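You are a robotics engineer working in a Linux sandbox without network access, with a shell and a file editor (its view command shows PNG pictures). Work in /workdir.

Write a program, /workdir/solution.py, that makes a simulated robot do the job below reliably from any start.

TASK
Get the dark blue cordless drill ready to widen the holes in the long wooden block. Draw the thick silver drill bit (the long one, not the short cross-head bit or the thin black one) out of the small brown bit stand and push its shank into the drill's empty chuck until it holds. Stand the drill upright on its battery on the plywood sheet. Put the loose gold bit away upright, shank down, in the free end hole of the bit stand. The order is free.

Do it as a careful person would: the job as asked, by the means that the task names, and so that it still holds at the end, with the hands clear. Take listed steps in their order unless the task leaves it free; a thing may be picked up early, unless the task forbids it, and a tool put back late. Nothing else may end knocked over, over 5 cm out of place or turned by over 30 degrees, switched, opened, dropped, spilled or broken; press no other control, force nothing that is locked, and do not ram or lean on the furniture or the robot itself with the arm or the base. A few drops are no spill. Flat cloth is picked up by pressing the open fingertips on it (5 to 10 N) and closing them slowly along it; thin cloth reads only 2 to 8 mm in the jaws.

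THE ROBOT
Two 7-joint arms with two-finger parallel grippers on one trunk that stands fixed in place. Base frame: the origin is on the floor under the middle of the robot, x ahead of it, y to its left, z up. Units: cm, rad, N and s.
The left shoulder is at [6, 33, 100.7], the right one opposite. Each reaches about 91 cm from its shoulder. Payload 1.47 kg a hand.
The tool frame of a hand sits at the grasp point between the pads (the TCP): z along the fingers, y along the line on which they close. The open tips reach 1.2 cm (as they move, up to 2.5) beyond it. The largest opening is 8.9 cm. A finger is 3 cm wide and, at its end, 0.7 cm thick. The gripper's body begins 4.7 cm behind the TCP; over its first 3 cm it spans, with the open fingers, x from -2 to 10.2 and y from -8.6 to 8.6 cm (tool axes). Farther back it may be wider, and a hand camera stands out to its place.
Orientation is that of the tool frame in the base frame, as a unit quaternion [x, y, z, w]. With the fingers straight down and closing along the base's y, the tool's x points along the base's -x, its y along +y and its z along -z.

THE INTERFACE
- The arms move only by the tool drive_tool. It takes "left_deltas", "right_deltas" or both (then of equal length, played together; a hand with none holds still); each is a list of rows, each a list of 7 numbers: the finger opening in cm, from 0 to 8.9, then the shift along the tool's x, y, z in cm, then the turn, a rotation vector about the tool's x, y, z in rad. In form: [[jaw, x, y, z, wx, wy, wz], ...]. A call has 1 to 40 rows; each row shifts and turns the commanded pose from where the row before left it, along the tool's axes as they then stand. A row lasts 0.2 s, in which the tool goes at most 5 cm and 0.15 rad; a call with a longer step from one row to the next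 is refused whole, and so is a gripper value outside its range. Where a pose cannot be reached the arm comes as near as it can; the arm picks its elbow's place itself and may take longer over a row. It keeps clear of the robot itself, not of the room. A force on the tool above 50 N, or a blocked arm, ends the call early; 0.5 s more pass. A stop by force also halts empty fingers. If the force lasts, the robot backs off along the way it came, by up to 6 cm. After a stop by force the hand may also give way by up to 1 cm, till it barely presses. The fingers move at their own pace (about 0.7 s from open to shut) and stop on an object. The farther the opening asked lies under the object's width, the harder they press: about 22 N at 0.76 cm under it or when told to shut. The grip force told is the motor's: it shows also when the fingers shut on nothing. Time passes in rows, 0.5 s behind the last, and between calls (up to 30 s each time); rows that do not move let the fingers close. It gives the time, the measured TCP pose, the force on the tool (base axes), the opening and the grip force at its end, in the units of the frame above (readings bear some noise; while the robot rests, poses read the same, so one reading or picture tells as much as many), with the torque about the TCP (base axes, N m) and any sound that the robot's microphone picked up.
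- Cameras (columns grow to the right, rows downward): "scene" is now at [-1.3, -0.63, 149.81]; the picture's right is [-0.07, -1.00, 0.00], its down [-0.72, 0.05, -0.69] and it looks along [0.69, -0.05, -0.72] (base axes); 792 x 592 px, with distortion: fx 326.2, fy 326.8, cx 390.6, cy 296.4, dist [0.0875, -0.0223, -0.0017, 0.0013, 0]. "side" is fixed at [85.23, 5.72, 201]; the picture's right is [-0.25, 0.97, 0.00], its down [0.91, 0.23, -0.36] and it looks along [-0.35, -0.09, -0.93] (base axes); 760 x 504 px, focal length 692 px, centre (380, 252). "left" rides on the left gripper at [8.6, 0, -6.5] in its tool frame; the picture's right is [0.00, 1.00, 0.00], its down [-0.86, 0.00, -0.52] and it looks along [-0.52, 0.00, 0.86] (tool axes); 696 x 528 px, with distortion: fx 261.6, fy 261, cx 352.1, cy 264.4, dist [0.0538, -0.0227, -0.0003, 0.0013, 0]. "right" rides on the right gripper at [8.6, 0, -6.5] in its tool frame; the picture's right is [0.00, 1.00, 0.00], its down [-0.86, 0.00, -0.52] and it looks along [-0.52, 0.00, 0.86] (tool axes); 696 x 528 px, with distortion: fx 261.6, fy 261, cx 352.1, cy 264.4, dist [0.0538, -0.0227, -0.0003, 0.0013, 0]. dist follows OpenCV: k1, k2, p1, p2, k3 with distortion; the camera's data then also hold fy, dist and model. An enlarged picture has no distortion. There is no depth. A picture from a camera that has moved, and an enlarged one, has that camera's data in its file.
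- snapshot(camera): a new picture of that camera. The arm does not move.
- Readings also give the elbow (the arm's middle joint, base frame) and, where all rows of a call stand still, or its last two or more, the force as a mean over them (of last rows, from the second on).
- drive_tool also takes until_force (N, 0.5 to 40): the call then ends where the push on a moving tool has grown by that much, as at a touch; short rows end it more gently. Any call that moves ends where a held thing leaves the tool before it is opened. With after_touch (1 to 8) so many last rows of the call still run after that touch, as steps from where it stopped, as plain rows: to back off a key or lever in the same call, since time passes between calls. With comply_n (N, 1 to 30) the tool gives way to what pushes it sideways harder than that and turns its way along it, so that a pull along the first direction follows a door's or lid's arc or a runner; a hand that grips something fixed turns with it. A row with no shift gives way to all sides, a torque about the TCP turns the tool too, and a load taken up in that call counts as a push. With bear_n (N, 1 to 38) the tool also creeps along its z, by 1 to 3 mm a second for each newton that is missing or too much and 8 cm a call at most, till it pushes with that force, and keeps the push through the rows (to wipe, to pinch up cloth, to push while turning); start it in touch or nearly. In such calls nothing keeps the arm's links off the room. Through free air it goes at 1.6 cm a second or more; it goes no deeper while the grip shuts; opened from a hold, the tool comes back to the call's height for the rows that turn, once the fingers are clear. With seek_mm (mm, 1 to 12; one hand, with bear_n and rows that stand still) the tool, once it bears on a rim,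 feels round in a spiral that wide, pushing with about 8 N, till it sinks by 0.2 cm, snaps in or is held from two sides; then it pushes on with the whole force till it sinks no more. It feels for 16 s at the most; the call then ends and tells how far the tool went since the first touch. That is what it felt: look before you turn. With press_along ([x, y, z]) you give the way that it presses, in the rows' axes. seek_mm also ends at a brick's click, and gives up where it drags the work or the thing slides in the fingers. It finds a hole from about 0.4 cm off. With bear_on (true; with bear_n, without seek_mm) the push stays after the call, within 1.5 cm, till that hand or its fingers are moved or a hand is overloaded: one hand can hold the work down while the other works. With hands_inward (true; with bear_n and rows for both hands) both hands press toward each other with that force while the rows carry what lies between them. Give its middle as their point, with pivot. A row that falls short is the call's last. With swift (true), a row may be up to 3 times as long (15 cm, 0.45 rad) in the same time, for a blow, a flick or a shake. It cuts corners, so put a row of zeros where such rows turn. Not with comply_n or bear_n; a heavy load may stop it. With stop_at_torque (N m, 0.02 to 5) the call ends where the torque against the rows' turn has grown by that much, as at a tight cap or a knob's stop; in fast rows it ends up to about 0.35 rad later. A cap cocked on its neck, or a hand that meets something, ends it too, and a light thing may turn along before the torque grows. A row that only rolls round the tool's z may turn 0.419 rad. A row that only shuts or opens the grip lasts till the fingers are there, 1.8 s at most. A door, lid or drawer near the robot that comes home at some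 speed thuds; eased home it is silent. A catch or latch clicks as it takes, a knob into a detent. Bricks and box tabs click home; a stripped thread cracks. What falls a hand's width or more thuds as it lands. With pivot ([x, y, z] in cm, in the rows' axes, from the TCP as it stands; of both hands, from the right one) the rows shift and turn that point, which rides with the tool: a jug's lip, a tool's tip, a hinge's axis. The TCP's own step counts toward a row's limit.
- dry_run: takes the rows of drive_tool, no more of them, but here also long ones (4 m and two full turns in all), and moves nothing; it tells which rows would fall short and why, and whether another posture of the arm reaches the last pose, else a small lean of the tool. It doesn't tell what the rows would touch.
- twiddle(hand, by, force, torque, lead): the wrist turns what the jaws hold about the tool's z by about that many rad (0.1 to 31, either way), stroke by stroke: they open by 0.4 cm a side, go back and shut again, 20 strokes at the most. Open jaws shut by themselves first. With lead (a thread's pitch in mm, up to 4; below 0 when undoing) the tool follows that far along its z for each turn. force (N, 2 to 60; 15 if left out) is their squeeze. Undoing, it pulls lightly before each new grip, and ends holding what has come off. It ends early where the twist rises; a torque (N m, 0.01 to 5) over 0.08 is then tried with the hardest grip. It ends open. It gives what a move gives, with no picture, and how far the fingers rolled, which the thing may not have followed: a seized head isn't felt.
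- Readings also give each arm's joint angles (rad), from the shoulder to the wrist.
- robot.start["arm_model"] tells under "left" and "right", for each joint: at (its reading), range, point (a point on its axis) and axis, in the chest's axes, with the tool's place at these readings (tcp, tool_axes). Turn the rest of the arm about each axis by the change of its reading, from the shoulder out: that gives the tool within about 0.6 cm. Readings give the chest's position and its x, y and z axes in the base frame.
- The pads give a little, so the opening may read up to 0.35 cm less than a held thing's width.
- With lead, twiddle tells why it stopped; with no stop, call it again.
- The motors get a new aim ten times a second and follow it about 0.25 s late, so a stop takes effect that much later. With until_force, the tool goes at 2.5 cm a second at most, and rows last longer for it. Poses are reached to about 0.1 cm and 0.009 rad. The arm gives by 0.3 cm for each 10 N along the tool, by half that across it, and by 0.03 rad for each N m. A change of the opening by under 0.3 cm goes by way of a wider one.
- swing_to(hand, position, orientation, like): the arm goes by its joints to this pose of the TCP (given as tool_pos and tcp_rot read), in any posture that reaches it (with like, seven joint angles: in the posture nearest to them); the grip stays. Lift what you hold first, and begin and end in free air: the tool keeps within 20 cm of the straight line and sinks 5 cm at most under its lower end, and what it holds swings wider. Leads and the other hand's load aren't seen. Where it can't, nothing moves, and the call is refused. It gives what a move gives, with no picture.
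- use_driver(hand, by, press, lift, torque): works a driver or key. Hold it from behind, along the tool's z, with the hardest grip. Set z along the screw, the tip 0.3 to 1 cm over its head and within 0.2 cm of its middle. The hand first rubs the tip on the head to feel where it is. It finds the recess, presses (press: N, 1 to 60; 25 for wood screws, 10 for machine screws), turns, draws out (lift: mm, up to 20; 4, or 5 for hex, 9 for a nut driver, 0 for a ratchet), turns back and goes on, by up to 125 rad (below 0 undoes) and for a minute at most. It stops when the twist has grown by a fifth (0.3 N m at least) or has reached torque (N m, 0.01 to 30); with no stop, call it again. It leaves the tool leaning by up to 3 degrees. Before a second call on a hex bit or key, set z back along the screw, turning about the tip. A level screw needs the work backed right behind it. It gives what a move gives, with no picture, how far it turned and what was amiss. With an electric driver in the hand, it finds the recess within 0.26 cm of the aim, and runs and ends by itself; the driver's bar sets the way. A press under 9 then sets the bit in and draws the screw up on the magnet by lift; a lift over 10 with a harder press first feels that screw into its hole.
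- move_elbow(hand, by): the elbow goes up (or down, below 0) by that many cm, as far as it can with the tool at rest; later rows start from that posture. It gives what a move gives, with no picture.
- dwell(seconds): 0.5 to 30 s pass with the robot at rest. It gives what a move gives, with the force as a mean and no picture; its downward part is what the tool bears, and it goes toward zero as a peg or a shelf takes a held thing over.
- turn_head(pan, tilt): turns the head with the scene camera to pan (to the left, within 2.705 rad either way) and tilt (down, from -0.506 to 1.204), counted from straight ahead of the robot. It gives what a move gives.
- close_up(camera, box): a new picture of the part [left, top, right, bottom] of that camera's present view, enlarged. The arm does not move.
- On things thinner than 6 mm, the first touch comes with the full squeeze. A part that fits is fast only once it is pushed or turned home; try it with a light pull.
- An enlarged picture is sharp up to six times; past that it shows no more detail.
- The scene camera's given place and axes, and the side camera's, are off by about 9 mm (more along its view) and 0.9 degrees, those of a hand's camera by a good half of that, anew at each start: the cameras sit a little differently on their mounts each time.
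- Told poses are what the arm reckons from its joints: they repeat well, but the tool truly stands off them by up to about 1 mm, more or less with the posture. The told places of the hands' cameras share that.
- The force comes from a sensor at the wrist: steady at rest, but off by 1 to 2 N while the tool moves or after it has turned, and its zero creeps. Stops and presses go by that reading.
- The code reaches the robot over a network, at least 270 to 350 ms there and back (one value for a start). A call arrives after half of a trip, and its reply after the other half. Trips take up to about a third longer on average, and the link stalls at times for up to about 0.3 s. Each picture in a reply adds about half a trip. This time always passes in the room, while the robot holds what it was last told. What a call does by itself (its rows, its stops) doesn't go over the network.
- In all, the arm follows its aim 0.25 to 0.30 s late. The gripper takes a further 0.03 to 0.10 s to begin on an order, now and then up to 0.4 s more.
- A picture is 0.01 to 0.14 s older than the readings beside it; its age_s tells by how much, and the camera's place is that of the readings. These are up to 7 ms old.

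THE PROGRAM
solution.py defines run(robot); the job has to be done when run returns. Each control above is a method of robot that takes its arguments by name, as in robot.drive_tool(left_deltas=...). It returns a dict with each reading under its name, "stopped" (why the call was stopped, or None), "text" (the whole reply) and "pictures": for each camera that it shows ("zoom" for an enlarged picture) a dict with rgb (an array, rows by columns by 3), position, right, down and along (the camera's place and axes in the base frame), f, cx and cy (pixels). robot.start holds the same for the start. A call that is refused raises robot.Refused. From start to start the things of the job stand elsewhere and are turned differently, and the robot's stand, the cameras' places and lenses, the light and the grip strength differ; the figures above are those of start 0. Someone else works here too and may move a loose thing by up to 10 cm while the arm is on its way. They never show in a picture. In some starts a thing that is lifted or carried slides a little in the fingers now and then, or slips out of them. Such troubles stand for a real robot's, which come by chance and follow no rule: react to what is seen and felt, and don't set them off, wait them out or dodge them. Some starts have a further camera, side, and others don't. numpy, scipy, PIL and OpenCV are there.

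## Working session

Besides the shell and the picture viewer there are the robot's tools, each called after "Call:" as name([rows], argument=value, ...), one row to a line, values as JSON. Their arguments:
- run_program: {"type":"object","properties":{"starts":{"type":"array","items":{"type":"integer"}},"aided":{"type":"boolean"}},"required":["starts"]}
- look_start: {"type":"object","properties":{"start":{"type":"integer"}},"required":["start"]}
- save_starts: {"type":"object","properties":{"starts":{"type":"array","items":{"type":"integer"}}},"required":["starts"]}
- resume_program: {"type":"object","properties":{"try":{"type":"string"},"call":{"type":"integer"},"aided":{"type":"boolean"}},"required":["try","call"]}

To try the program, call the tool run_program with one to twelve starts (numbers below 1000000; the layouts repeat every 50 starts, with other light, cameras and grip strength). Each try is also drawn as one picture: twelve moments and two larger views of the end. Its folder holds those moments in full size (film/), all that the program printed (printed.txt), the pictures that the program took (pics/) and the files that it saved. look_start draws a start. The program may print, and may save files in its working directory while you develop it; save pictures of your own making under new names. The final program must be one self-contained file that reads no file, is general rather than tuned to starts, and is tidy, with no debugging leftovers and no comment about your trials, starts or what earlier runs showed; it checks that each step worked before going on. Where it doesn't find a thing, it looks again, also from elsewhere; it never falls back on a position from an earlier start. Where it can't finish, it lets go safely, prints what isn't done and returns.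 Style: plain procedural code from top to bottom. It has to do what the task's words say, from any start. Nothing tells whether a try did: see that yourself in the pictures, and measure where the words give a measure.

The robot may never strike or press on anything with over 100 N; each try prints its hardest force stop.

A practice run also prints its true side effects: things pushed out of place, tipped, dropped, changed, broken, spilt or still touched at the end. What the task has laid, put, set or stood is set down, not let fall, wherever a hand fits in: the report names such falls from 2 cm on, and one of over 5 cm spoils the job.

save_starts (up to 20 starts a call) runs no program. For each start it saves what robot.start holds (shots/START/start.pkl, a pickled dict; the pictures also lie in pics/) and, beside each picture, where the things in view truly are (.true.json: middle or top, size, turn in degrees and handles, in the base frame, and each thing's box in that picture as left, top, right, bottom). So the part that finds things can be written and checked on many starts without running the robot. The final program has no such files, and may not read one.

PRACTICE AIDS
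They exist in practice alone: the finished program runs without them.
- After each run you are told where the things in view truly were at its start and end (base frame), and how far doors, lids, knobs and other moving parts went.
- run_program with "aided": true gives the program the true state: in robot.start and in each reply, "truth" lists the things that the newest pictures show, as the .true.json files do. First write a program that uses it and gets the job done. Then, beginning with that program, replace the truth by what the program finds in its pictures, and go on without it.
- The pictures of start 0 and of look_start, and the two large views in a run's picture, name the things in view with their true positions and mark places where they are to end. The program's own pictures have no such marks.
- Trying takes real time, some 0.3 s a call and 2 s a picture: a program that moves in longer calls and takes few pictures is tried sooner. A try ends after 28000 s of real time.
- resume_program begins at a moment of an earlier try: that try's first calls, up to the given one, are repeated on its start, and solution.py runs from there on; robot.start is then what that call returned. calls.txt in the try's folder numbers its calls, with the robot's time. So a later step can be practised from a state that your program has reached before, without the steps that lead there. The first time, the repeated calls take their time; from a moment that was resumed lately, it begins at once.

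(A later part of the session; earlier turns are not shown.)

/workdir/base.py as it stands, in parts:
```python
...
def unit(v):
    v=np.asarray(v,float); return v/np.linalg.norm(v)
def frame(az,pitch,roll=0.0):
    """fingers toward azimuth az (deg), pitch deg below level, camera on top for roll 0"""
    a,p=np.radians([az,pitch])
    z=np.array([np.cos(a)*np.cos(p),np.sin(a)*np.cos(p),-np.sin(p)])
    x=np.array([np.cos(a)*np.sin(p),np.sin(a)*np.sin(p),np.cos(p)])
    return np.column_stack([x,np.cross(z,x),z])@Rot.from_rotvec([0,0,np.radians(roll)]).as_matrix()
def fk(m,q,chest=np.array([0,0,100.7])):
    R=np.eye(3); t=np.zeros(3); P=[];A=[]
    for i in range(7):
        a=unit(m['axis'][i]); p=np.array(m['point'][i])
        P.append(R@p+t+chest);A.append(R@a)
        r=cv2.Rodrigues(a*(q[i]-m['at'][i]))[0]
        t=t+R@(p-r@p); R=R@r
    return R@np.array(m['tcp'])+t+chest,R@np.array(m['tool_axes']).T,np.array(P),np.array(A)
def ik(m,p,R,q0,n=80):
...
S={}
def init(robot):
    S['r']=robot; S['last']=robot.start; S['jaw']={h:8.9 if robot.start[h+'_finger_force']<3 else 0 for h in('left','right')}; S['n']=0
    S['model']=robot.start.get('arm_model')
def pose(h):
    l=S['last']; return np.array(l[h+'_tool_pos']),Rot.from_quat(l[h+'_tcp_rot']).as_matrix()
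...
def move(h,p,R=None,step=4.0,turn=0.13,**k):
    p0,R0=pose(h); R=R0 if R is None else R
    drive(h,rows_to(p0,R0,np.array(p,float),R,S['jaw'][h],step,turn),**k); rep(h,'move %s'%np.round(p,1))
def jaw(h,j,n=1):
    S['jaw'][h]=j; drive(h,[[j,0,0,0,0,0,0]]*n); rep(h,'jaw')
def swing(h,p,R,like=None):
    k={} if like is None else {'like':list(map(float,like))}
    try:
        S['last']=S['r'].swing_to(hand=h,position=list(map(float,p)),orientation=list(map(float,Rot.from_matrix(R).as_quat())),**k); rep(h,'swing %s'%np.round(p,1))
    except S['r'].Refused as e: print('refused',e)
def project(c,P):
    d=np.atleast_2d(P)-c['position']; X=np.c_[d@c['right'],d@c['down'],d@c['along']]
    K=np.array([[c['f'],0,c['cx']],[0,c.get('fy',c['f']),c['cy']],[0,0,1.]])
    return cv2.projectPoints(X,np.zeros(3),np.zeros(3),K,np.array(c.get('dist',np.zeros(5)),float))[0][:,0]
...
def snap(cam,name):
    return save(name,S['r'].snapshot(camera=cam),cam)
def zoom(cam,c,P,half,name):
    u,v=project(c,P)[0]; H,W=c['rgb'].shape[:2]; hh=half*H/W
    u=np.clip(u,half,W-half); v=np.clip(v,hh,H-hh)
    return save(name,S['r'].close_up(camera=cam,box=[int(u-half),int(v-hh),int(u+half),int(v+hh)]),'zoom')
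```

View /workdir/v/a.jpg

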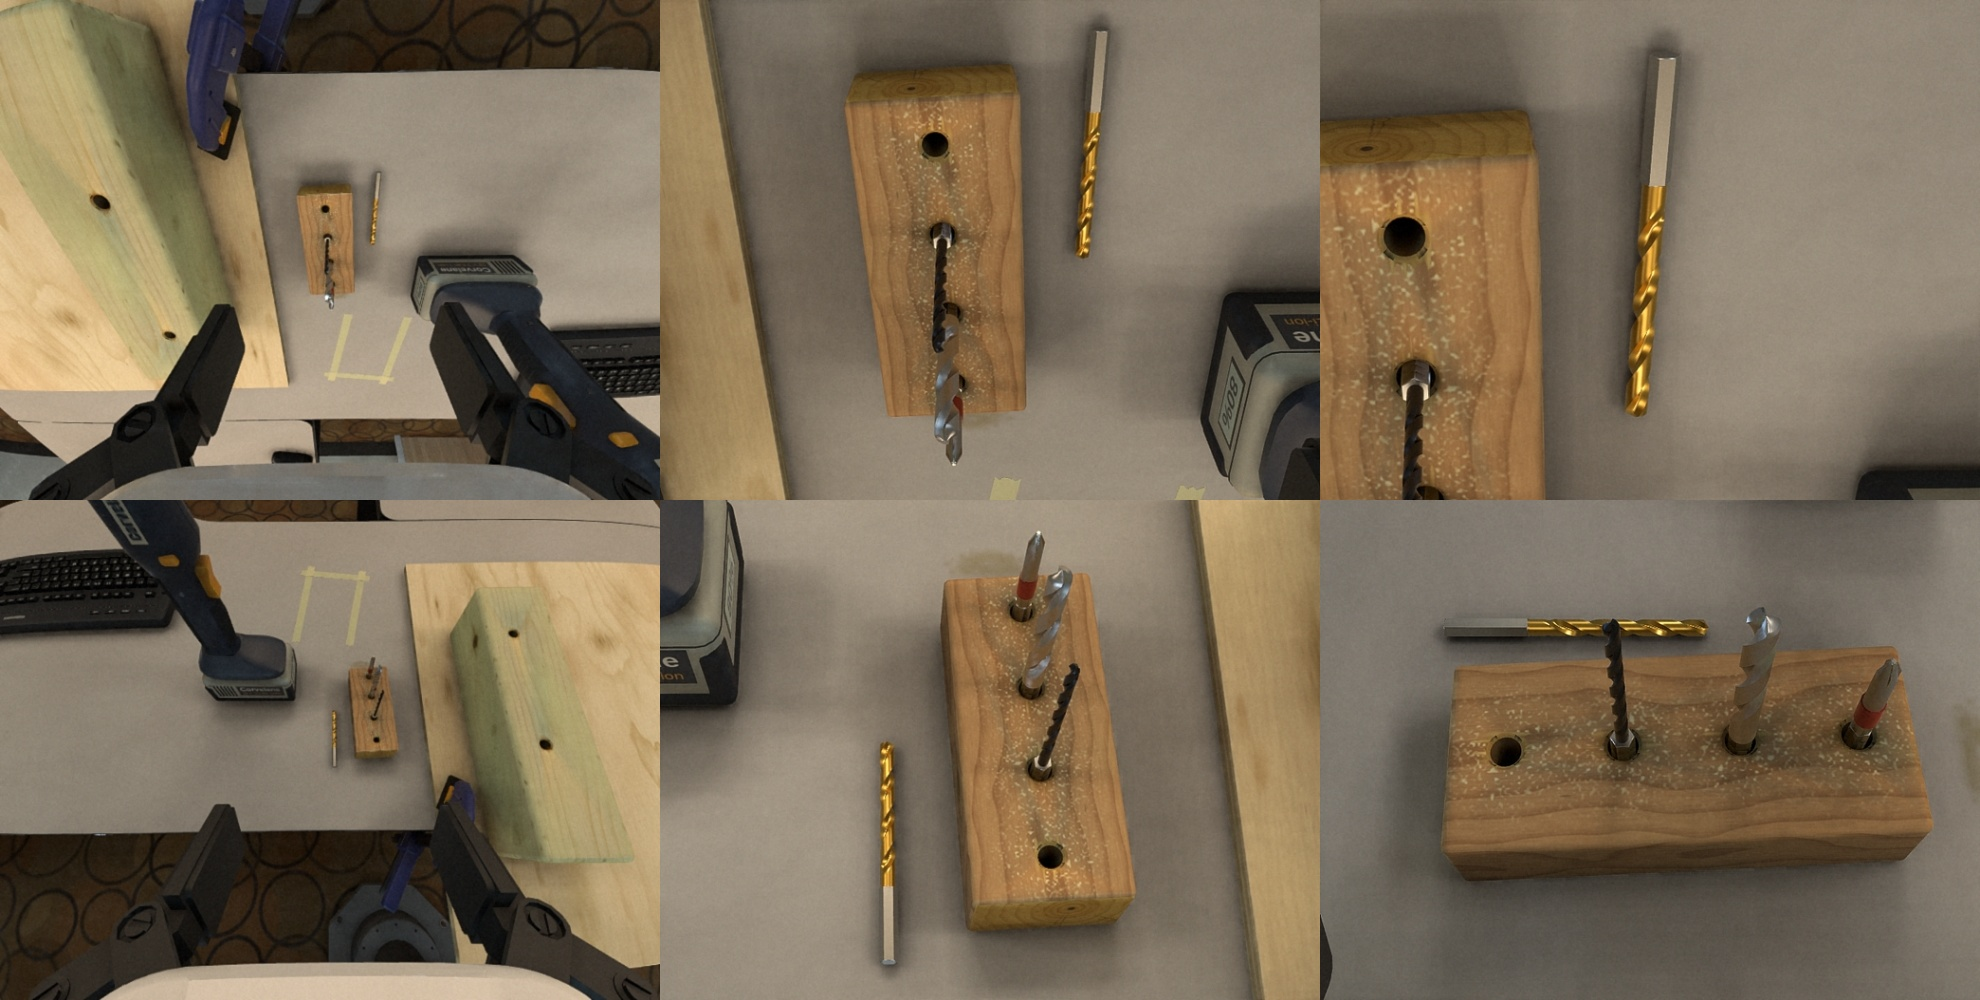

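View /workdir/v/b.jpg

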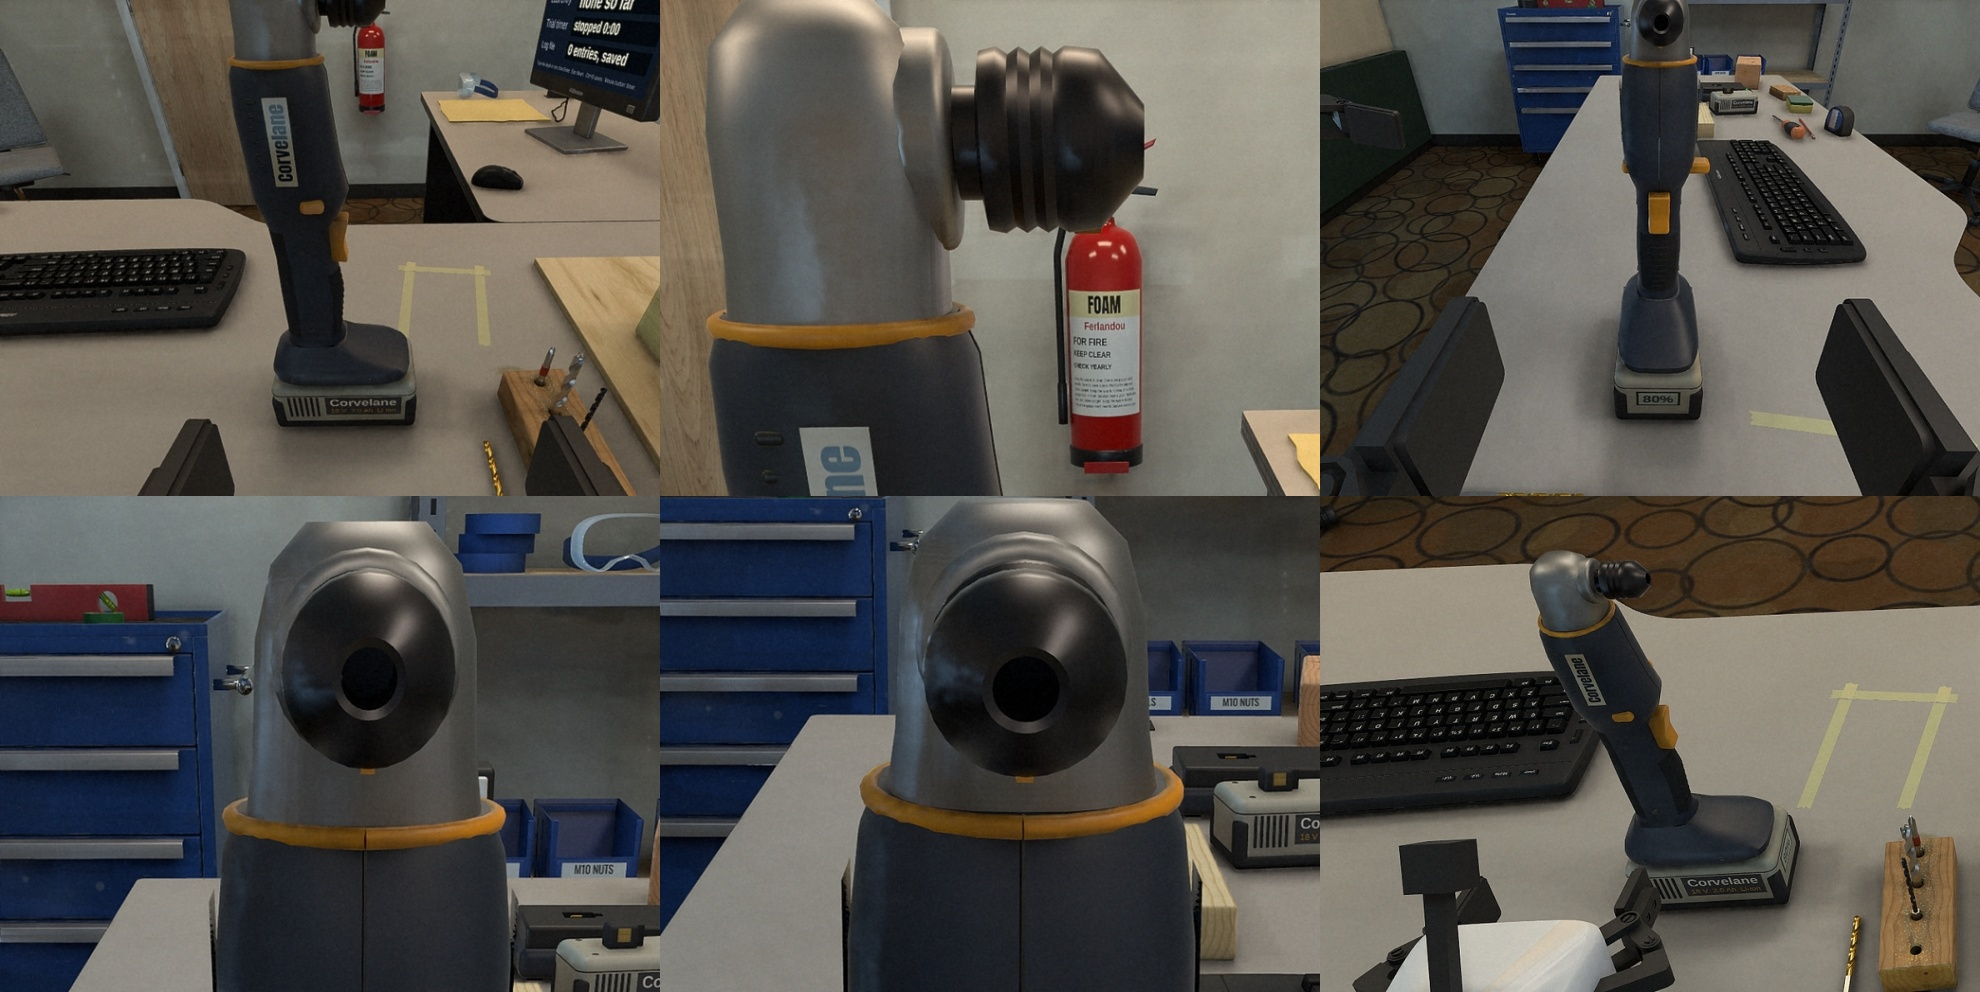

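```bash
cd /workdir && cat > m1.py <<'E'
from base import *
def ortho(c,o,ex,ey,W,H,s):
    u,v=np.meshgrid(np.arange(int(W*s))/s,np.arange(int(H*s))/s)
    P=np.array(o)+u[...,None]*np.array(ex)+v[...,None]*np.array(ey)
    uv=project(c,P.reshape(-1,3)).reshape(*u.shape,2).astype(np.float32)
    im=cv2.remap(c['rgb'][...,::-1].copy(),uv[...,0],uv[...,1],cv2.INTER_CUBIC)
    im=(255*(im/255.)**0.6).astype(np.uint8)
    for i in range(0,int(W)+1):
        for j in range(0,int(H)+1):
            cv2.circle(im,(int(i*s),int(j*s)),2 if i%5==0 and j%5==0 else 1,(0,0,255) if i%5==0 or j%5==0 else (0,255,0),-1)
    return im
L=lambda n:pickle.load(open(f'runs/004_start0/{n}.pkl','rb'))
if __name__=='__main__':
    a=ortho(L('c'),[65,45,110],[0,-1,0],[0,0,-1],20,36,26)
    b=ortho(L('d'),[55,35,110],[1,0,0],[0,0,-1],20,36,26)
    c=ortho(L('cz2'),[65,45,110],[0,-1,0],[0,0,-1],20,36,26)
    cv2.imwrite('v/a.jpg',np.hstack([a,b,c]))
    print(L('c')['position'],L('d')['position'])
E
python3 m1.py
```

```text
[ 38.87  29.79 105.87] [ 64.95   5.5  108.58]
```

View /workdir/v/a.jpg

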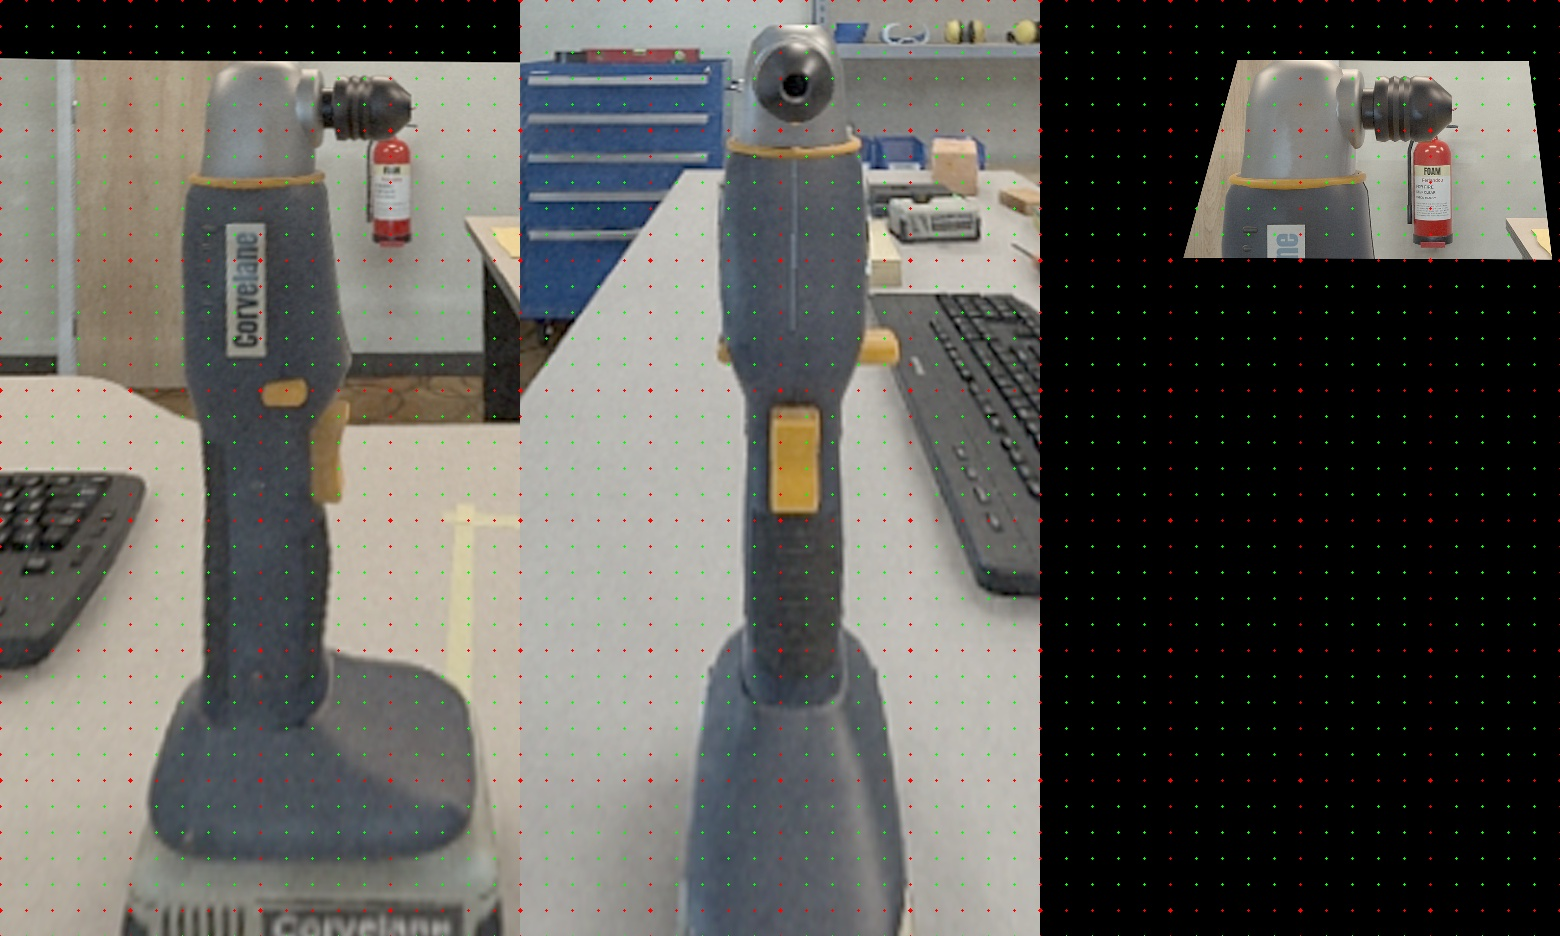

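```bash
cd /workdir && cat > kin.py <<'E'

def turns(axis, angles):
    return Rot.from_rotvec(np.outer(angles, axis)).as_matrix()
def apply(R, v):
    return np.einsum('...ij,...j->...i', R, v)
def angle_about(axis, u, v):
    return np.arctan2(np.cross(u, v) @ axis, np.sum(u * v, -1) - (u @ axis) * (v @ axis))
def two_turns(a, b, u, v, sign):
    """angles about the square axes a and b with turn(a) turn(b) u = v"""
    along_a, along_b = v @ a, u @ b
    rest = np.sum(u * u, -1) - along_a ** 2 - along_b ** 2
    mid = np.outer(along_a, a) + np.outer(along_b, b) + np.outer(sign * np.sqrt(np.maximum(rest, 0)), np.cross(a, b))
    return angle_about(a, mid, v), angle_about(b, u, mid), rest > -1e-3
def postures(m, p, R, n=90):
    A = np.array([unit(a) for a in m['axis']]); P = np.array(m['point']); at = np.array(m['at'])
    lo, hi = np.array(m['range']).T
    q7, s1, s2 = (g.ravel() for g in np.meshgrid(np.linspace(lo[6], hi[6], n) - at[6], [1, -1], [1, -1]))
    G = R @ np.array(m['tool_axes'])
    r7 = turns(A[6], q7)
    s = apply(r7, G.T @ (P[0] + np.array([0,0,100.7]) - p) + m['tcp'] - P[6]) + P[6] - P[5]
    u, v = P[0] - P[3], P[5] - P[3]
    c = (u @ u + v @ v - np.sum(s * s, 1)) / (2 * np.linalg.norm(u) * np.linalg.norm(v))
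    now = angle_about(A[3], u, v)
    q4 = np.sign(now) * np.arccos(np.clip(c, -1, 1)) - now
    q6, q5, ok = two_turns(-A[5], -A[4], apply(turns(A[3], -q4), u) - v, s, s1)
    B = G @ (turns(A[3], q4) @ turns(A[4], q5) @ turns(A[5], q6) @ r7).transpose(0, 2, 1)
    q1, q2, _ = two_turns(A[0], A[1], np.tile(A[2], (len(B), 1)), B @ A[2], s2)
    q3 = angle_about(A[2], A[1], (turns(A[0], q1) @ turns(A[1], q2)).transpose(0, 2, 1) @ B @ A[1])
    Q = np.column_stack([q1, q2, q3, q4, q5, q6, q7]) + at
    Q = (Q - lo) % (2 * np.pi) + lo
    return Q[ok & (abs(c) < 1) & (Q < hi).all(1)]
E
cat > t1.py <<'E'
exec(open('base.py').read()+open('kin.py').read())
np.set_printoptions(precision=2,suppress=True,linewidth=150)
d=pickle.load(open('shots/0/start.pkl','rb')); M=d['arm_model']
def show(h,p,R,k=8):
    Q=postures(M[h],np.array(p,float),R)
    Q=Q[np.abs(Q[:,2])<1.3]
    print(h,p,len(Q))
    for q in Q[::max(1,len(Q)//k)]:
        pp,RR,P,A=fk(M[h],q); print(q,'err %.2f %.3f'%(np.linalg.norm(pp-p),np.abs(RR-R).max()),P[3],P[5])
def track(h,q,p1,R1,n=30):
    p0,R0,_,_=fk(M[h],q); w=Rot.from_matrix(R0.T@R1).as_rotvec()
    for t in np.linspace(0,1,n):
        q,e=ik(M[h],p0+(np.array(p1)-p0)*t,R0@Rot.from_rotvec(w*t).as_matrix(),q)
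    return q,e
if __name__=='__main__':
    print(track('left',d['left_joint angles'],[52,15,97],frame(0,90,180)))
    print(track('right',[0.41, -0.204, -0.213, 2.34, 1.815, 0.852, -2.182],[65,12,100],frame(90,0)))
    print(track('right',[0.454, 1.016, 0.082, 1.112, 2.082, 1.344, -2.295],[58,4,100],frame(90,20)))
    show('left',[60,35,101],frame(15,12))
    show('left',[52,33,103],frame(15,12))
    show('left',[70,25,101],frame(15,12))
    show('left',[62,-30,102],frame(-80,12))
    show('left',[51,-27,107],frame(-15,0))
    show('right',[62,-30,102],frame(70,12))
    show('right',[52,-20,102],frame(70,12))
E
python3 t1.py
```

```text
(array([ 1.19,  0.12, -0.85,  1.94,  0.1 ,  1.13, -2.84]), np.float64(3.834871186742155e-05))
(array([ 0.44,  0.78, -0.12,  1.41,  1.85,  1.32, -2.21]), np.float64(2.481027079365381e-05))
(array([ 0.47,  0.38, -0.18,  1.82,  1.5 ,  1.17, -2.12]), np.float64(9.527218716063674e-07))
left [60, 35, 101] 39
[-1.21 -0.39  1.22  2.41 -2.78  0.43 -3.05] err 0.00 0.000 [  7.2   22.28 128.44] [ 38.37  28.52 113.53]
[ 1.34 -0.57 -1.26  2.53 -2.54  0.88  2.23] err 0.00 0.000 [  7.58  48.18 126.25] [ 36.06  34.8  110.68]
[ 1.03 -0.28 -0.98  2.49 -2.56  0.71  2.51] err 0.00 0.000 [  7.    39.8  129.66] [ 36.74  33.44 112.11]
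[-0.16 -0.15  0.19  2.46 -2.62  0.58  2.78] err 0.00 0.000 [  6.89  32.12 130.44] [ 37.41  31.73 113.08]
[-0.92  0.6   1.28  2.51  0.6  -1.32 -0.72] err 0.00 0.000 [ 20.76  44.23 123.98] [ 36.83  23.6  100.55]
[-0.66  0.34  0.93  2.55  0.59 -1.17 -0.45] err 0.00 0.000 [ 18.64  37.51 127.27] [36.15 25.22 99.42]
[ 0.22  0.2  -0.02  2.59  0.52 -1.05 -0.17] err 0.00 0.000 [ 16.84  30.69 128.32] [35.51 27.1  98.81]
[ 1.07  0.31 -0.94  2.62  0.41 -0.96  0.1 ] err 0.00 0.000 [ 15.51  24.54 127.61] [34.96 29.1  98.74]
[ 1.32  0.5  -1.27  2.64  0.27 -0.89  0.38] err 0.00 0.000 [ 14.67  19.32 125.68] [34.54 31.07 99.22]
[-1.93 -1.86  1.19  2.54 -0.6  -1.21  2.16] err 0.00 0.000 [20.56  7.85 94.25] [ 35.9   35.07 110.27]
left [52, 33, 103] 66
[-0.72 -0.64  0.8   2.62 -2.73  0.3  -3.05] err 0.00 0.000 [ -2.49  20.62 126.4 ] [ 30.37  26.52 115.53]
[-0.94 -0.83  1.08  2.58 -3.04  0.24 -2.51] err 0.00 0.000 [ -1.97  14.14 122.31] [ 31.07  22.72 114.11]
[ 1.46 -1.65 -1.28  2.89 -2.66  1.51  1.41] err 0.00 0.000 [ 7.63 62.71 99.96] [ 26.49  33.93 106.92]
[ 1.14 -0.93 -0.98  2.81 -2.4   1.05  1.96] err 0.00 0.000 [  0.86  54.51 120.62] [ 27.43  33.71 110.92]
[ 0.26 -0.49 -0.16  2.72 -2.41  0.59  2.51] err 0.00 0.000 [ -2.71  36.15 128.99] [ 28.74  31.44 114.11]
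[ 1.44 -0.09 -1.05  2.82  0.74 -1.12 -0.31] err 0.00 0.000 [ 10.52  33.55 130.11] [ 27.82  24.13 101.05]
[-1.3  -0.98  1.26  2.92 -0.22 -0.79  1.06] err 0.00 0.000 [  4.54   9.01 118.25] [ 26.22  32.97 104.52]
[-1.48 -1.37  1.19  2.86 -0.61 -0.95  1.61] err 0.00 0.000 [  8.2    4.31 108.31] [ 26.78  34.1  108.44]
[-1.76 -1.9   1.05  2.77 -0.77 -1.3   2.16] err 0.00 0.000 [15.91  5.83 93.64] [ 27.9   33.07 112.27]
left [70, 25, 101] 48
[-0.88  0.46  1.23  2.14 -2.36  0.94  2.23] err 0.00 0.000 [ 19.06  41.01 126.22] [ 46.06  24.8  110.68]
[ 0.92  0.26 -0.73  2.06 -2.28  0.54  2.64] err 0.00 0.000 [ 15.7   26.17 128.  ] [ 47.08  22.62 112.65]
[-0.48  1.01  1.25  1.93  0.63 -1.43 -1.13] err 0.00 0.000 [ 31.07  40.39 114.94] [ 47.81  11.94 102.98]
[-0.13  0.62  0.67  2.01  0.82 -1.15 -0.72] err 0.00 0.000 [ 26.59  32.44 122.19] [ 46.83  13.6  100.55]
[ 0.68  0.52 -0.31  2.09  0.85 -0.85 -0.31] err 0.00 0.000 [ 21.66  22.49 123.72] [45.82 16.13 99.05]
[ 1.15  0.69 -0.91  2.17  0.71 -0.65  0.1 ] err 0.00 0.000 [ 18.34  15.46 121.34] [44.96 19.1  98.74]
[ 1.32  0.86 -1.18  2.22  0.45 -0.55  0.51] err 0.00 0.000 [ 16.57  11.47 118.33] [44.38 22.01 99.66]
[-1.85 -1.69  1.23  2.11 -0.83 -0.78  2.37] err 0.00 0.000 [18.89  6.23 99.01] [ 46.4   24.17 111.45]
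left [62, -30, 102] 22
[ 0.9   0.91 -0.3   1.07  1.91  0.77 -1.89] err 0.00 0.000 [ 23.55  13.54 114.82] [ 50.78  -7.96 109.45]
[ 1.18  1.07 -0.92  1.11  2.29  1.01 -1.75] err 0.00 0.000 [ 20.1    9.4  112.11] [ 50.49  -7.8  108.46]
[ 1.3   1.25 -1.27  1.14  2.55  1.15 -1.61] err 0.00 0.000 [ 18.49   7.13 108.5 ] [ 50.34  -7.61 107.44]
[-1.95 -1.9   0.93  1.17 -2.92  1.27 -1.06] err 0.00 0.000 [20.6   7.92 94.08] [ 51.13  -6.62 103.52]
[-2.89 -1.9  -0.95  1.05 -1.66  0.61 -0.51] err 0.00 0.000 [32.74 21.73 94.08] [ 53.88  -5.52 100.66]
[ 0.33  1.04  0.85  1.09  1.01  0.3  -1.82] err 0.00 0.000 [ 30.2   20.44 112.64] [ 50.62  -7.88 108.96]
[ 0.25  1.12  1.04  1.13  0.72  0.22 -1.68] err 0.00 0.000 [ 31.5   21.72 111.11] [ 50.4   -7.7  107.95]
[ 0.21  1.18  1.14  1.15  0.48  0.17 -1.54] err 0.00 0.000 [ 32.3   22.49 109.87] [ 50.32  -7.5  106.93]
[ 0.18  1.23  1.2   1.17  0.27  0.15 -1.41] err 0.00 0.000 [ 32.87  23.04 108.73] [ 50.38  -7.27 105.92]
[ 0.16  1.28  1.25  1.18  0.07  0.14 -1.27] err 0.00 0.000 [ 33.32  23.44 107.63] [ 50.58  -7.02 104.93]
[ 0.15  1.32  1.3   1.18 -0.13  0.14 -1.13] err 0.00 0.000 [ 33.69  23.73 106.5 ] [ 50.91  -6.76 103.98]
left [51, -27, 107] 37
[-1.6  -1.68  0.79  0.81 -1.97 -0.78 -2.23] err 0.00 0.000 [ 10.72   3.61 101.18] [ 25.61 -26.41 111.66]
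[-1.55 -1.53  1.25  0.71 -2.61 -0.68 -1.96] err 0.00 0.000 [ 10.33   3.68 103.46] [ 25.34 -27.41 109.86]
[ 1.56  1.26 -0.9   0.78  2.21 -0.73 -1.27] err 0.00 0.000 [ 10.46   4.16 106.55] [ 25.28 -27.62 104.75]
[-2.83 -1.87 -1.22  1.67  2.85  1.61  1.2 ] err 0.00 0.000 [31.72 19.67 93.88] [ 28.99 -13.77 104.25]
[ 0.43  0.77  0.98  1.62 -2.37  1.35  2.02] err 0.00 0.000 [ 24.65  19.57 119.62] [ 28.93 -14.01 110.33]
[ 1.43  0.58 -0.42  1.56 -1.85  0.84  2.3 ] err 0.00 0.000 [ 10.84  13.29 122.47] [ 28.63 -15.14 112.05]
[-2.11 -1.7  -0.68  0.73 -0.67 -1.29 -2.02] err 0.00 0.000 [ 18.29   5.89 101.01] [ 25.39 -27.21 110.33]
[ 0.94  1.37  1.28  0.69  0.34 -1.34 -1.54] err 0.00 0.000 [ 18.97   6.57 105.04] [ 25.2  -27.95 106.8 ]
[ 1.07  1.18  0.55  0.78  0.94 -1.21 -1.27] err 0.00 0.000 [ 17.49   6.48 107.81] [ 25.28 -27.62 104.75]
[ 1.93  1.   -1.3   1.56 -1.29  0.33  2.3 ] err 0.00 0.000 [  1.91   7.41 115.34] [ 28.63 -15.14 112.05]
right [62, -30, 102] 23
[-0.48  0.31  0.12  1.93  1.37  1.43 -2.23] err 0.00 0.000 [ 18.71 -38.89 126.96] [ 48.43 -49.73 111.69]
[-1.32  0.6   1.16  1.96  0.99  1.05 -2.09] err 0.01 0.000 [ 15.12 -49.59 123.67] [ 47.83 -49.7  110.85]
[ 1.75 -2.   -1.26  1.97 -0.92  0.99 -0.86] err 0.01 0.000 [ 15.91 -58.92  89.95] [ 47.99 -51.69 102.27]
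[-2.53 -1.88  1.3   2.03 -2.77  2.57 -1.2 ] err 0.00 0.000 [ 32.16 -21.    93.13] [ 46.89 -50.81 104.45]
[-2.58 -2.    1.24  2.01 -2.56  2.51 -1.06] err 0.00 0.000 [ 31.79 -22.59  90.12] [ 47.24 -51.14 103.52]
[-0.69  0.91  0.48  1.31 -2.09 -1.29  1.06] err 0.00 0.000 [ 27.55 -47.64 115.09] [ 59.72 -55.68 103.52]
[-0.85  1.01  0.8   1.27 -2.36 -1.17  1.2 ] err 0.00 0.000 [ 26.55 -50.6  113.11] [ 60.21 -55.65 104.45]
[-0.93  1.12  1.03  1.24 -2.6  -1.1   1.34] err 0.00 0.000 [ 26.07 -52.33 111.16] [ 60.57 -55.56 105.42]
[-0.97  1.21  1.22  1.22 -2.82 -1.06  1.48] err 0.00 0.000 [ 25.85 -53.44 109.3 ] [ 60.8  -55.42 106.43]
[ 2.18 -1.65 -1.16  1.26  2.49 -1.12  2.09] err 0.01 0.000 [ 26.68 -54.41 100.38] [ 60.21 -54.2  110.84]
[ 2.24 -1.78 -0.95  1.29  2.24 -1.22  2.23] err 0.01 0.000 [ 27.52 -53.34  97.67] [ 59.72 -53.83 111.69]
[ 2.39 -1.94 -0.62  1.32  1.92 -1.39  2.37] err 0.00 0.000 [ 29.24 -50.43  94.23] [ 59.12 -53.45 112.45]
right [52, -20, 102] 17
[ 1.05 -0.18 -1.2   2.4   1.43  1.16 -2.3 ] err 0.01 0.000 [  8.51 -38.4  129.86] [ 38.78 -39.77 112.09]
[-0.99  0.61  0.81  2.06 -1.92 -1.02  0.72] err 0.00 0.000 [ 20.01 -47.48 122.61] [ 48.05 -45.52 101.55]
[-1.17  0.78  1.07  2.03 -2.13 -0.86  0.86] err 0.00 0.000 [ 18.96 -51.87 119.72] [ 48.79 -45.63 102.27]
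[-1.24  0.9   1.2   2.   -2.31 -0.76  1.  ] err 0.00 0.000 [ 18.52 -54.23 117.39] [ 49.44 -45.68 103.09]
[-1.27  1.    1.29  1.98 -2.47 -0.7   1.13] err 0.01 0.000 [ 18.34 -55.72 115.44] [ 49.98 -45.67 103.98]
[ 1.88 -1.59 -1.26  1.98  2.47 -0.7   2.37] err 0.01 0.000 [ 19.75 -59.38 101.62] [ 49.13 -43.45 112.45]
[ 1.91 -1.69 -1.18  2.    2.31 -0.76  2.51] err 0.01 0.000 [ 20.37 -59.02  99.28] [ 48.43 -43.04 113.11]
[ 1.96 -1.81 -1.09  2.03  2.14 -0.85  2.64] err 0.01 0.000 [ 21.35 -58.1   96.24] [ 47.64 -42.63 113.66]
[ 2.07 -1.98 -0.93  2.06  1.93 -1.02  2.78] err 0.00 0.000 [ 23.13 -55.68  91.88] [ 46.78 -42.22 114.08]
```

```bash
cd /workdir && cat >> kin.py <<'E'
def best(h,p,R,ref=None):
    m=S['model'][h]; Q=postures(m,np.array(p,float),R); lo,hi=np.array(m['range']).T
    ref=np.array(S['last'][h+'_joint angles'] if ref is None else ref)
    c=((Q-ref)**2)@[1,1,1,1,.3,.3,.1]+Q[:,2]**2+(np.maximum(0,0.5-np.minimum(Q-lo,hi-Q))**2).sum(1)*30
    return Q[c.argmin()]
def go(h,p,R,ref=None):
    q=best(h,p,R,ref); print('like',q.round(2)); swing(h,p,R,q)
def truth(*names):
    for t in S['last'].get('truth',[]):
        if any(n in t['name'] for n in names): print('   T',{k:v for k,v in t.items() if k in('name','centre','yaw','tilt','foot_top_z','now','axis','pivot')})
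def thing(n):
    return [t for t in S['last']['truth'] if n in t['name']][0]
E
cat > x2.py <<'E'
def run(robot):
    init(robot)
    go('right',[50,-32,112],frame(90,-10))
    move('left',[45,15,108],frame(90,90,180))
    for j in (8.9,2.2,0.6):
        jaw('left',j)
        c=snap('right',f'a{j}'); zoom('right',c,[45,15,115],100,f'az{j}')
    jaw('left',2.2)
    move('left',[45,15,108],frame(0,90,180))
    c=snap('right','b'); zoom('right',c,[43,15,115],100,'bz'); zoom('right',c,[38,15,125],200,'bz2')
    move('right',[45,-45,115],frame(70,12))
    jaw('left',8.9)
    R=frame(15,12); g=np.array([65,35.1,100.8])
    go('left',g-10*R[:,2],R,[0.2,-0.3,0,2.6,-2.5,0.6,2.5])
    snap('left','c')
    move('left',g,R,2)
    snap('left','d')
    jaw('left',0,2); truth('cordless','switch','trigger')
    move('left',g+[0,0,3],R,1); truth('cordless','chuck')
    move('left',g+[0,0,14],R,2); truth('cordless','chuck')
    move('left',[60,5,114.8],frame(-30,12),2,0.07); truth('cordless','chuck')
    move('left',[58,-21,114.8],frame(-85,12),2,0.07); truth('cordless','chuck')
    move('left',[58,-21,103.5],frame(-85,12),2,0.07); truth('cordless','chuck')
    move('left',[58,-21,100],frame(-85,12),0.2,0.07,until_force=6); truth('cordless','chuck')
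    jaw('left',8.9,2); truth('cordless','chuck')
    p,R=pose('left'); move('left',p-10*R[:,2],R,2); truth('cordless','chuck')
    snap('left','e'); snap('scene','s')
E
cat base.py kin.py x2.py > solution.py
```

```text
(no output)
```

Call:
run_program(starts=[0], aided=true)

```text
start 0: the program ran to its end; ended at 61 s after 33 calls; force stops 0; side effects: none; picture: runs/005_start0/film.png
truly, at the start (base frame, cm): drill chuck middle [65.0, 31.0, 106.2], turned to -0.0 degrees (shut 0.0, open 360.0); cordless angle drill middle [65.0, 33.1, 94.4], turned -90.0 degrees; plywood sheet top [62.0, -22.0, 76.2], turned 90.0 degrees; gold drill bit middle [54.8, 20.0, 75.3], turned 90.0 degrees; first bit stand hole top [53.2, 14.0, 76.0], turned -177.0 degrees
truly, at the end (base frame, cm): drill chuck middle [54.8, -20.8, 107.4], turned to -0.0 degrees (shut 0.0, open 360.0); cordless angle drill middle [56.9, -20.9, 95.6], turned 176.0 degrees; plywood sheet top [62.0, -22.0, 76.2], turned 90.0 degrees; gold drill bit middle [54.8, 20.0, 75.3], turned 90.0 degrees; first bit stand hole top [53.2, 14.0, 76.0], turned -177.0 degrees; drill direction switch middle [57.6, -21.5, 97.4], slid to 0.5 (shut -0.5, open 0.5); drill trigger middle [56.4, -20.9, 94.1], slid to -0.0 (shut 0.0, open 0.7); wooden block middle [55.6, -4.2, 80.6], turned 90.0 degrees; two amp-hour battery pack middle [56.6, -20.9, 79.8], turned 176.0 degrees; plywood sheet middle [58.1, -25.8, 75.6], turned 90.0 degrees; thick silver drill bit middle [60.1, 14.4, 80.7], turned -177.0 degrees; bar clamp middle [42.4, 5.5, 68.1], turned 152.0 degrees; thin black drill bit middle [56.7, 14.2, 80.7], turned -177.0 degrees; cross-head driver bit middle [63.6, 14.6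, 79.5], turned -177.0 degrees; bit stand middle [58.4, 14.3, 76.7], turned -87.0 degrees; sliding clamp jaw middle [39.7, 6.9, 67.6], slid to 4.17 (shut 0.0, open 13.5)
truly, parts that move: drill chuck turns from 0 (shut) to 360 (open) degrees: -0 at the start, -0 to -0 on the way, -0 at the end; drill direction switch slides from -5 (shut) to 5 (open) mm: 5 at the start, 5 to 5 on the way, 5 at the end; drill trigger slides from 0 (shut) to 7 (open) mm: -0 at the start, -0 to -0 on the way, -0 at the end; sliding clamp jaw slides from 0 (shut) to 135 (open) mm: 41.7 at the start, 41.7 to 41.7 on the way, 41.7 at the end; zoom key slides from 0 (shut) to 2 (open) mm: -0 at the start, -0 to -0 on the way, -0 at the end; sleep key slides from 0 (shut) to 2 (open) mm: -0 at the start, -0 to -0 on the way, -0 at the end; escape key slides from 0 (shut) to 4 (open) mm: -0 at the start, -0 to -0 on the way, -0 at the end
': 'cordless angle drill', 'centre': [58.9, 3.7, 108.1], 'yaw': -135.0, 'tilt': 4, 'foot_top_z': [93.9, 122.2]}
move [ 58.  -21.  114.8] left t 50.5 [59.02, -21.34, 109.95] F [-0.3, -0.2, -16.3] M [-0.06, -0.06, 0.05] op 5.85 19.8 q [2.943, -1.464, -1.433, 1.447, -1.025, 0.48, -0.469] stopped in row 14 (left hand): the arm was blocked; the commanded pose is now the measured one 
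   T {'name': 'drill chuck', 'centre': [54.7, -20.4, 114.4], 'axis': [-0.98, 0.16, -0.07], 'pivot': [56.3, -20.6, 114.6], 'now': -0.0}
   T {'name': 'cordless angle drill', 'centre': [57.5, -21.0, 102.8], 'yaw': 171.0, 'tilt': 4, 'foot_top_z': [88.6, 117.0]}
move [ 58.  -21.  103.5] left t 52.2 [57.76, -21.29, 103.16] F [-0.1, -0.9, -14.3] M [0.12, -0.02, 0.01] op 5.8 19.9 q [2.897, -1.607, -1.501, 1.566, -1.072, 0.332, -0.539] None 
   T {'name': 'drill chuck', 'centre': [53.5, -20.3, 107.7], 'axis': [-0.98, 0.17, -0.06], 'pivot': [55.1, -20.6, 107.8], 'now': -0.0}
   T {'name': 'cordless angle drill', 'centre': [56.2, -21.1, 96.0], 'yaw': 170.0, 'tilt': 4, 'foot_top_z': [81.9, 110.2]}
move [ 58 -21 100] left t 54.6 [58.0, -21.09, 103.17] F [0.8, -1.6, -7.5] M [-0.02, 0.19, 0.07] op 5.8 19.4 q [2.896, -1.632, -1.491, 1.567, -1.073, 0.319, -0.567] stopped in row 8 (left hand): the force on the tool changed by as much as was asked; the commanded pose now lies on the row's line, as far along as the tool got 
   T {'name': 'drill chuck', 'centre': [53.7, -20.2, 107.7], 'axis': [-0.98, 0.17, -0.06], 'pivot': [55.3, -20.5, 107.8], 'now': -0.0}
   T {'name': 'cordless angle drill', 'centre': [56.4, -20.9, 96.1], 'yaw': 170.0, 'tilt': 4, 'foot_top_z': [81.9, 110.2]}
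jaw left t 57.5 [58.0, -20.97, 102.86] F [0.0, -0.2, 0.1] M [0.01, 0.01, 0.0] op 8.88 0.0 q [2.892, -1.635, -1.496, 1.573, -1.079, 0.314, -0.572] None 
   T {'name': 'drill chuck', 'centre': [54.8, -20.8, 107.4], 'axis': [-1.0, 0.06, 0.0], 'pivot': [56.5, -20.9, 107.4], 'now': -0.0}
   T {'name': 'cordless angle drill', 'centre': [56.9, -20.9, 95.6], 'yaw': 176.0, 'tilt': 0, 'foot_top_z': [81.8, 109.3]}
move [ 57.1 -11.2 104.8] left t 59.6 [56.91, -11.27, 104.75] F [0.1, 0.0, 0.0] M [-0.01, -0.02, -0.01] op 8.88 0.2 q [2.58, -1.644, -1.459, 1.852, -1.049, 0.377, -0.574] None 
   T {'name': 'drill chuck', 'centre': [54.8, -20.8, 107.4], 'axis': [-1.0, 0.06, 0.0], 'pivot': [56.5, -20.9, 107.4], 'now': -0.0}
   T {'name': 'cordless angle drill', 'centre': [56.9, -20.9, 95.6], 'yaw': 176.0, 'tilt': 0, 'foot_top_z': [81.8, 109.3]}
```

```bash
cd /workdir; cut -c1-250 runs/005_start0/printed.txt | head -26; cat > m2.py <<'E'
from m1 import *
L=lambda n:pickle.load(open(f'runs/005_start0/{n}.pkl','rb'))
ims=[ortho(L(n),[35,15,128],[1,0,0],[0,0,-1],20,25,24) for n in('az8.9','az2.2','az0.6')]
ims.append(ortho(L('bz'),[30,15,128],[1,0,0],[0,0,-1],22,25,24))
cv2.imwrite('v/a.jpg',np.hstack(ims))
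cv2.imwrite('v/b.jpg',ortho(L('bz2'),[15,15,148],[1,0,0],[0,0,-1],40,45,14))
E
python3 m2.py
```

```text
like [-0.8   0.29  0.27  1.95  1.31  2.06 -2.23]
swing [ 50 -32 112] right t 2.8 [50.03, -32.07, 111.99] F [0.1, 0.0, -0.3] M [0.19, 0.03, 0.26] op 8.88 0.0 q [-0.787, 0.295, 0.25, 1.95, 1.312, 2.065, -2.236] None 
move [ 45  15 108] left t 6.3 [45.03, 14.99, 108.05] F [0.0, -1.0, 0.1] M [0.12, 0.01, 0.0] op 8.88 0.0 q [0.798, -0.178, -0.328, 1.895, -0.061, 1.414, -1.086] None 
jaw left t 7.4 [44.93, 14.98, 108.0] F [-0.3, -0.7, -0.5] M [0.11, -0.04, -0.01] op 8.88 0.1 q [0.798, -0.182, -0.328, 1.901, -0.059, 1.412, -1.086] None 
jaw left t 10.1 [44.94, 14.98, 108.0] F [-0.2, -0.8, -0.4] M [0.12, -0.02, -0.01] op 2.16 0.0 q [0.798, -0.18, -0.328, 1.901, -0.059, 1.412, -1.086] None 
jaw left t 12.3 [44.94, 14.98, 108.0] F [-0.3, -0.9, -0.4] M [0.13, -0.04, -0.01] op 0.53 0.0 q [0.798, -0.18, -0.328, 1.901, -0.059, 1.412, -1.086] None 
jaw left t 14.6 [44.94, 14.98, 108.0] F [-0.2, -0.8, -0.5] M [0.11, -0.03, -0.01] op 2.24 0.1 q [0.798, -0.18, -0.328, 1.901, -0.059, 1.412, -1.086] None 
move [ 45  15 108] left t 18.1 [44.97, 14.99, 107.97] F [0.1, -0.2, 0.2] M [0.03, 0.02, -0.02] op 2.24 0.2 q [0.892, -0.185, -0.415, 1.899, -0.072, 1.414, -2.646] None 
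move [ 45 -45 115] right t 21.3 [44.94, -45.01, 115.0] F [-0.3, 0.2, -0.3] M [0.12, -0.04, 0.18] op 8.88 0.1 q [-0.953, 0.016, 0.049, 1.946, 1.129, 1.981, -2.112] None 
jaw left t 22.8 [44.97, 14.96, 107.96] F [0.1, 0.2, 0.3] M [-0.03, 0.01, 0.01] op 8.88 0.1 q [0.892, -0.185, -0.414, 1.899, -0.072, 1.412, -2.644] None 
like [ 0.21 -0.34 -0.11  2.6  -2.44  0.6   2.57]
swing [ 55.6  32.6 102.9] left t 29.7 [55.55, 32.56, 102.88] F [-0.1, -1.1, -0.1] M [0.03, -0.02, 0.13] op 8.88 0.0 q [0.244, -0.344, -0.14, 2.601, -2.436, 0.602, 2.562] None 
move [ 65.   35.1 100.8] left t 32.2 [65.01, 35.13, 100.8] F [-0.1, -1.0, -0.1] M [0.02, -0.04, 0.13] op 8.88 0.0 q [0.241, 0.016, -0.215, 2.286, -2.609, 0.579, 2.747] None 
jaw left t 35.0 [65.04, 34.94, 100.82] F [-0.2, -4.0, 0.2] M [0.0, 0.0, 0.16] op 5.91 21.5 q [0.241, 0.016, -0.213, 2.286, -2.609, 0.574, 2.745] None 
   T {'name': 'cordless angle drill', 'centre': [65.0, 33.1, 94.4], 'yaw': -90.0, 'tilt': 0, 'foot_top_z': [80.6, 108.1]}
   T {'name': 'drill direction switch', 'centre': [65.5, 33.9, 96.2], 'axis': [1.0, 0.0, 0.0], 'now': 0.5}
   T {'name': 'drill trigger', 'centre': [65.0, 32.7, 92.9], 'axis': [0.0, 1.0, 0.0], 'now': -0.0}
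move [ 65.   35.1 103.8] left t 36.5 [64.78, 35.32, 103.39] F [-0.5, -0.8, -14.6] M [0.11, 0.1, 0.13] op 5.88 21.5 q [0.23, -0.037, -0.22, 2.264, -2.566, 0.503, 2.674] None 
   T {'name': 'drill chuck', 'centre': [64.5, 31.0, 108.3], 'axis': [0.0, -1.0, -0.06], 'pivot': [64.5, 32.6, 108.4], 'now': -0.0}
   T {'name': 'cordless angle drill', 'centre': [64.9, 33.7, 96.7], 'yaw': -90.0, 'tilt': 4, 'foot_top_z': [82.5, 110.8]}
move [ 65.   35.1 114.8] left t 39.5 [65.06, 35.08, 115.19] F [0.1, -0.9, -15.4] M [0.09, 0.05, 0.13] op 5.88 21.0 q [0.18, -0.166, -0.208, 2.117, -2.22, 0.302, 2.262] None 
   T {'name': 'drill chuck', 'centre': [64.7, 30.8, 120.1], 'axis': [0.0, -1.0, -0.06], 'pivot': [64.7, 32.4, 120.2], 'now': -0.0}
   T {'name': 'cordless angle drill', 'centre': [65.3, 33.5, 108.5], 'yaw': -90.0, 'tilt': 4, 'foot_top_z': [94.3, 122.6]}
move [ 60.    5.  114.8] left t 44.8 [59.97, 4.93, 114.86] F [-0.1, -0.8, -15.4] M [0.07, 0.0, 0.09] op 5.88 21.4 q [1.578, -0.14, -1.08, 1.934, -3.053, 0.08, 2.93] None 
   T {'name': 'drill chuck', 'centre': [56.7, 2.0, 119.7], 'axis': [-0.7, -0.71, -0.07], 'pivot': [57.9, 3.1, 119.8], 'now': -0.0}
   T {'name': 'cordless angle drill', 'centre': [58.9, 3.7, 108.1], 'yaw': -135.0, 'tilt': 4, 'foot_top_z': [93.9, 122.2]}
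```

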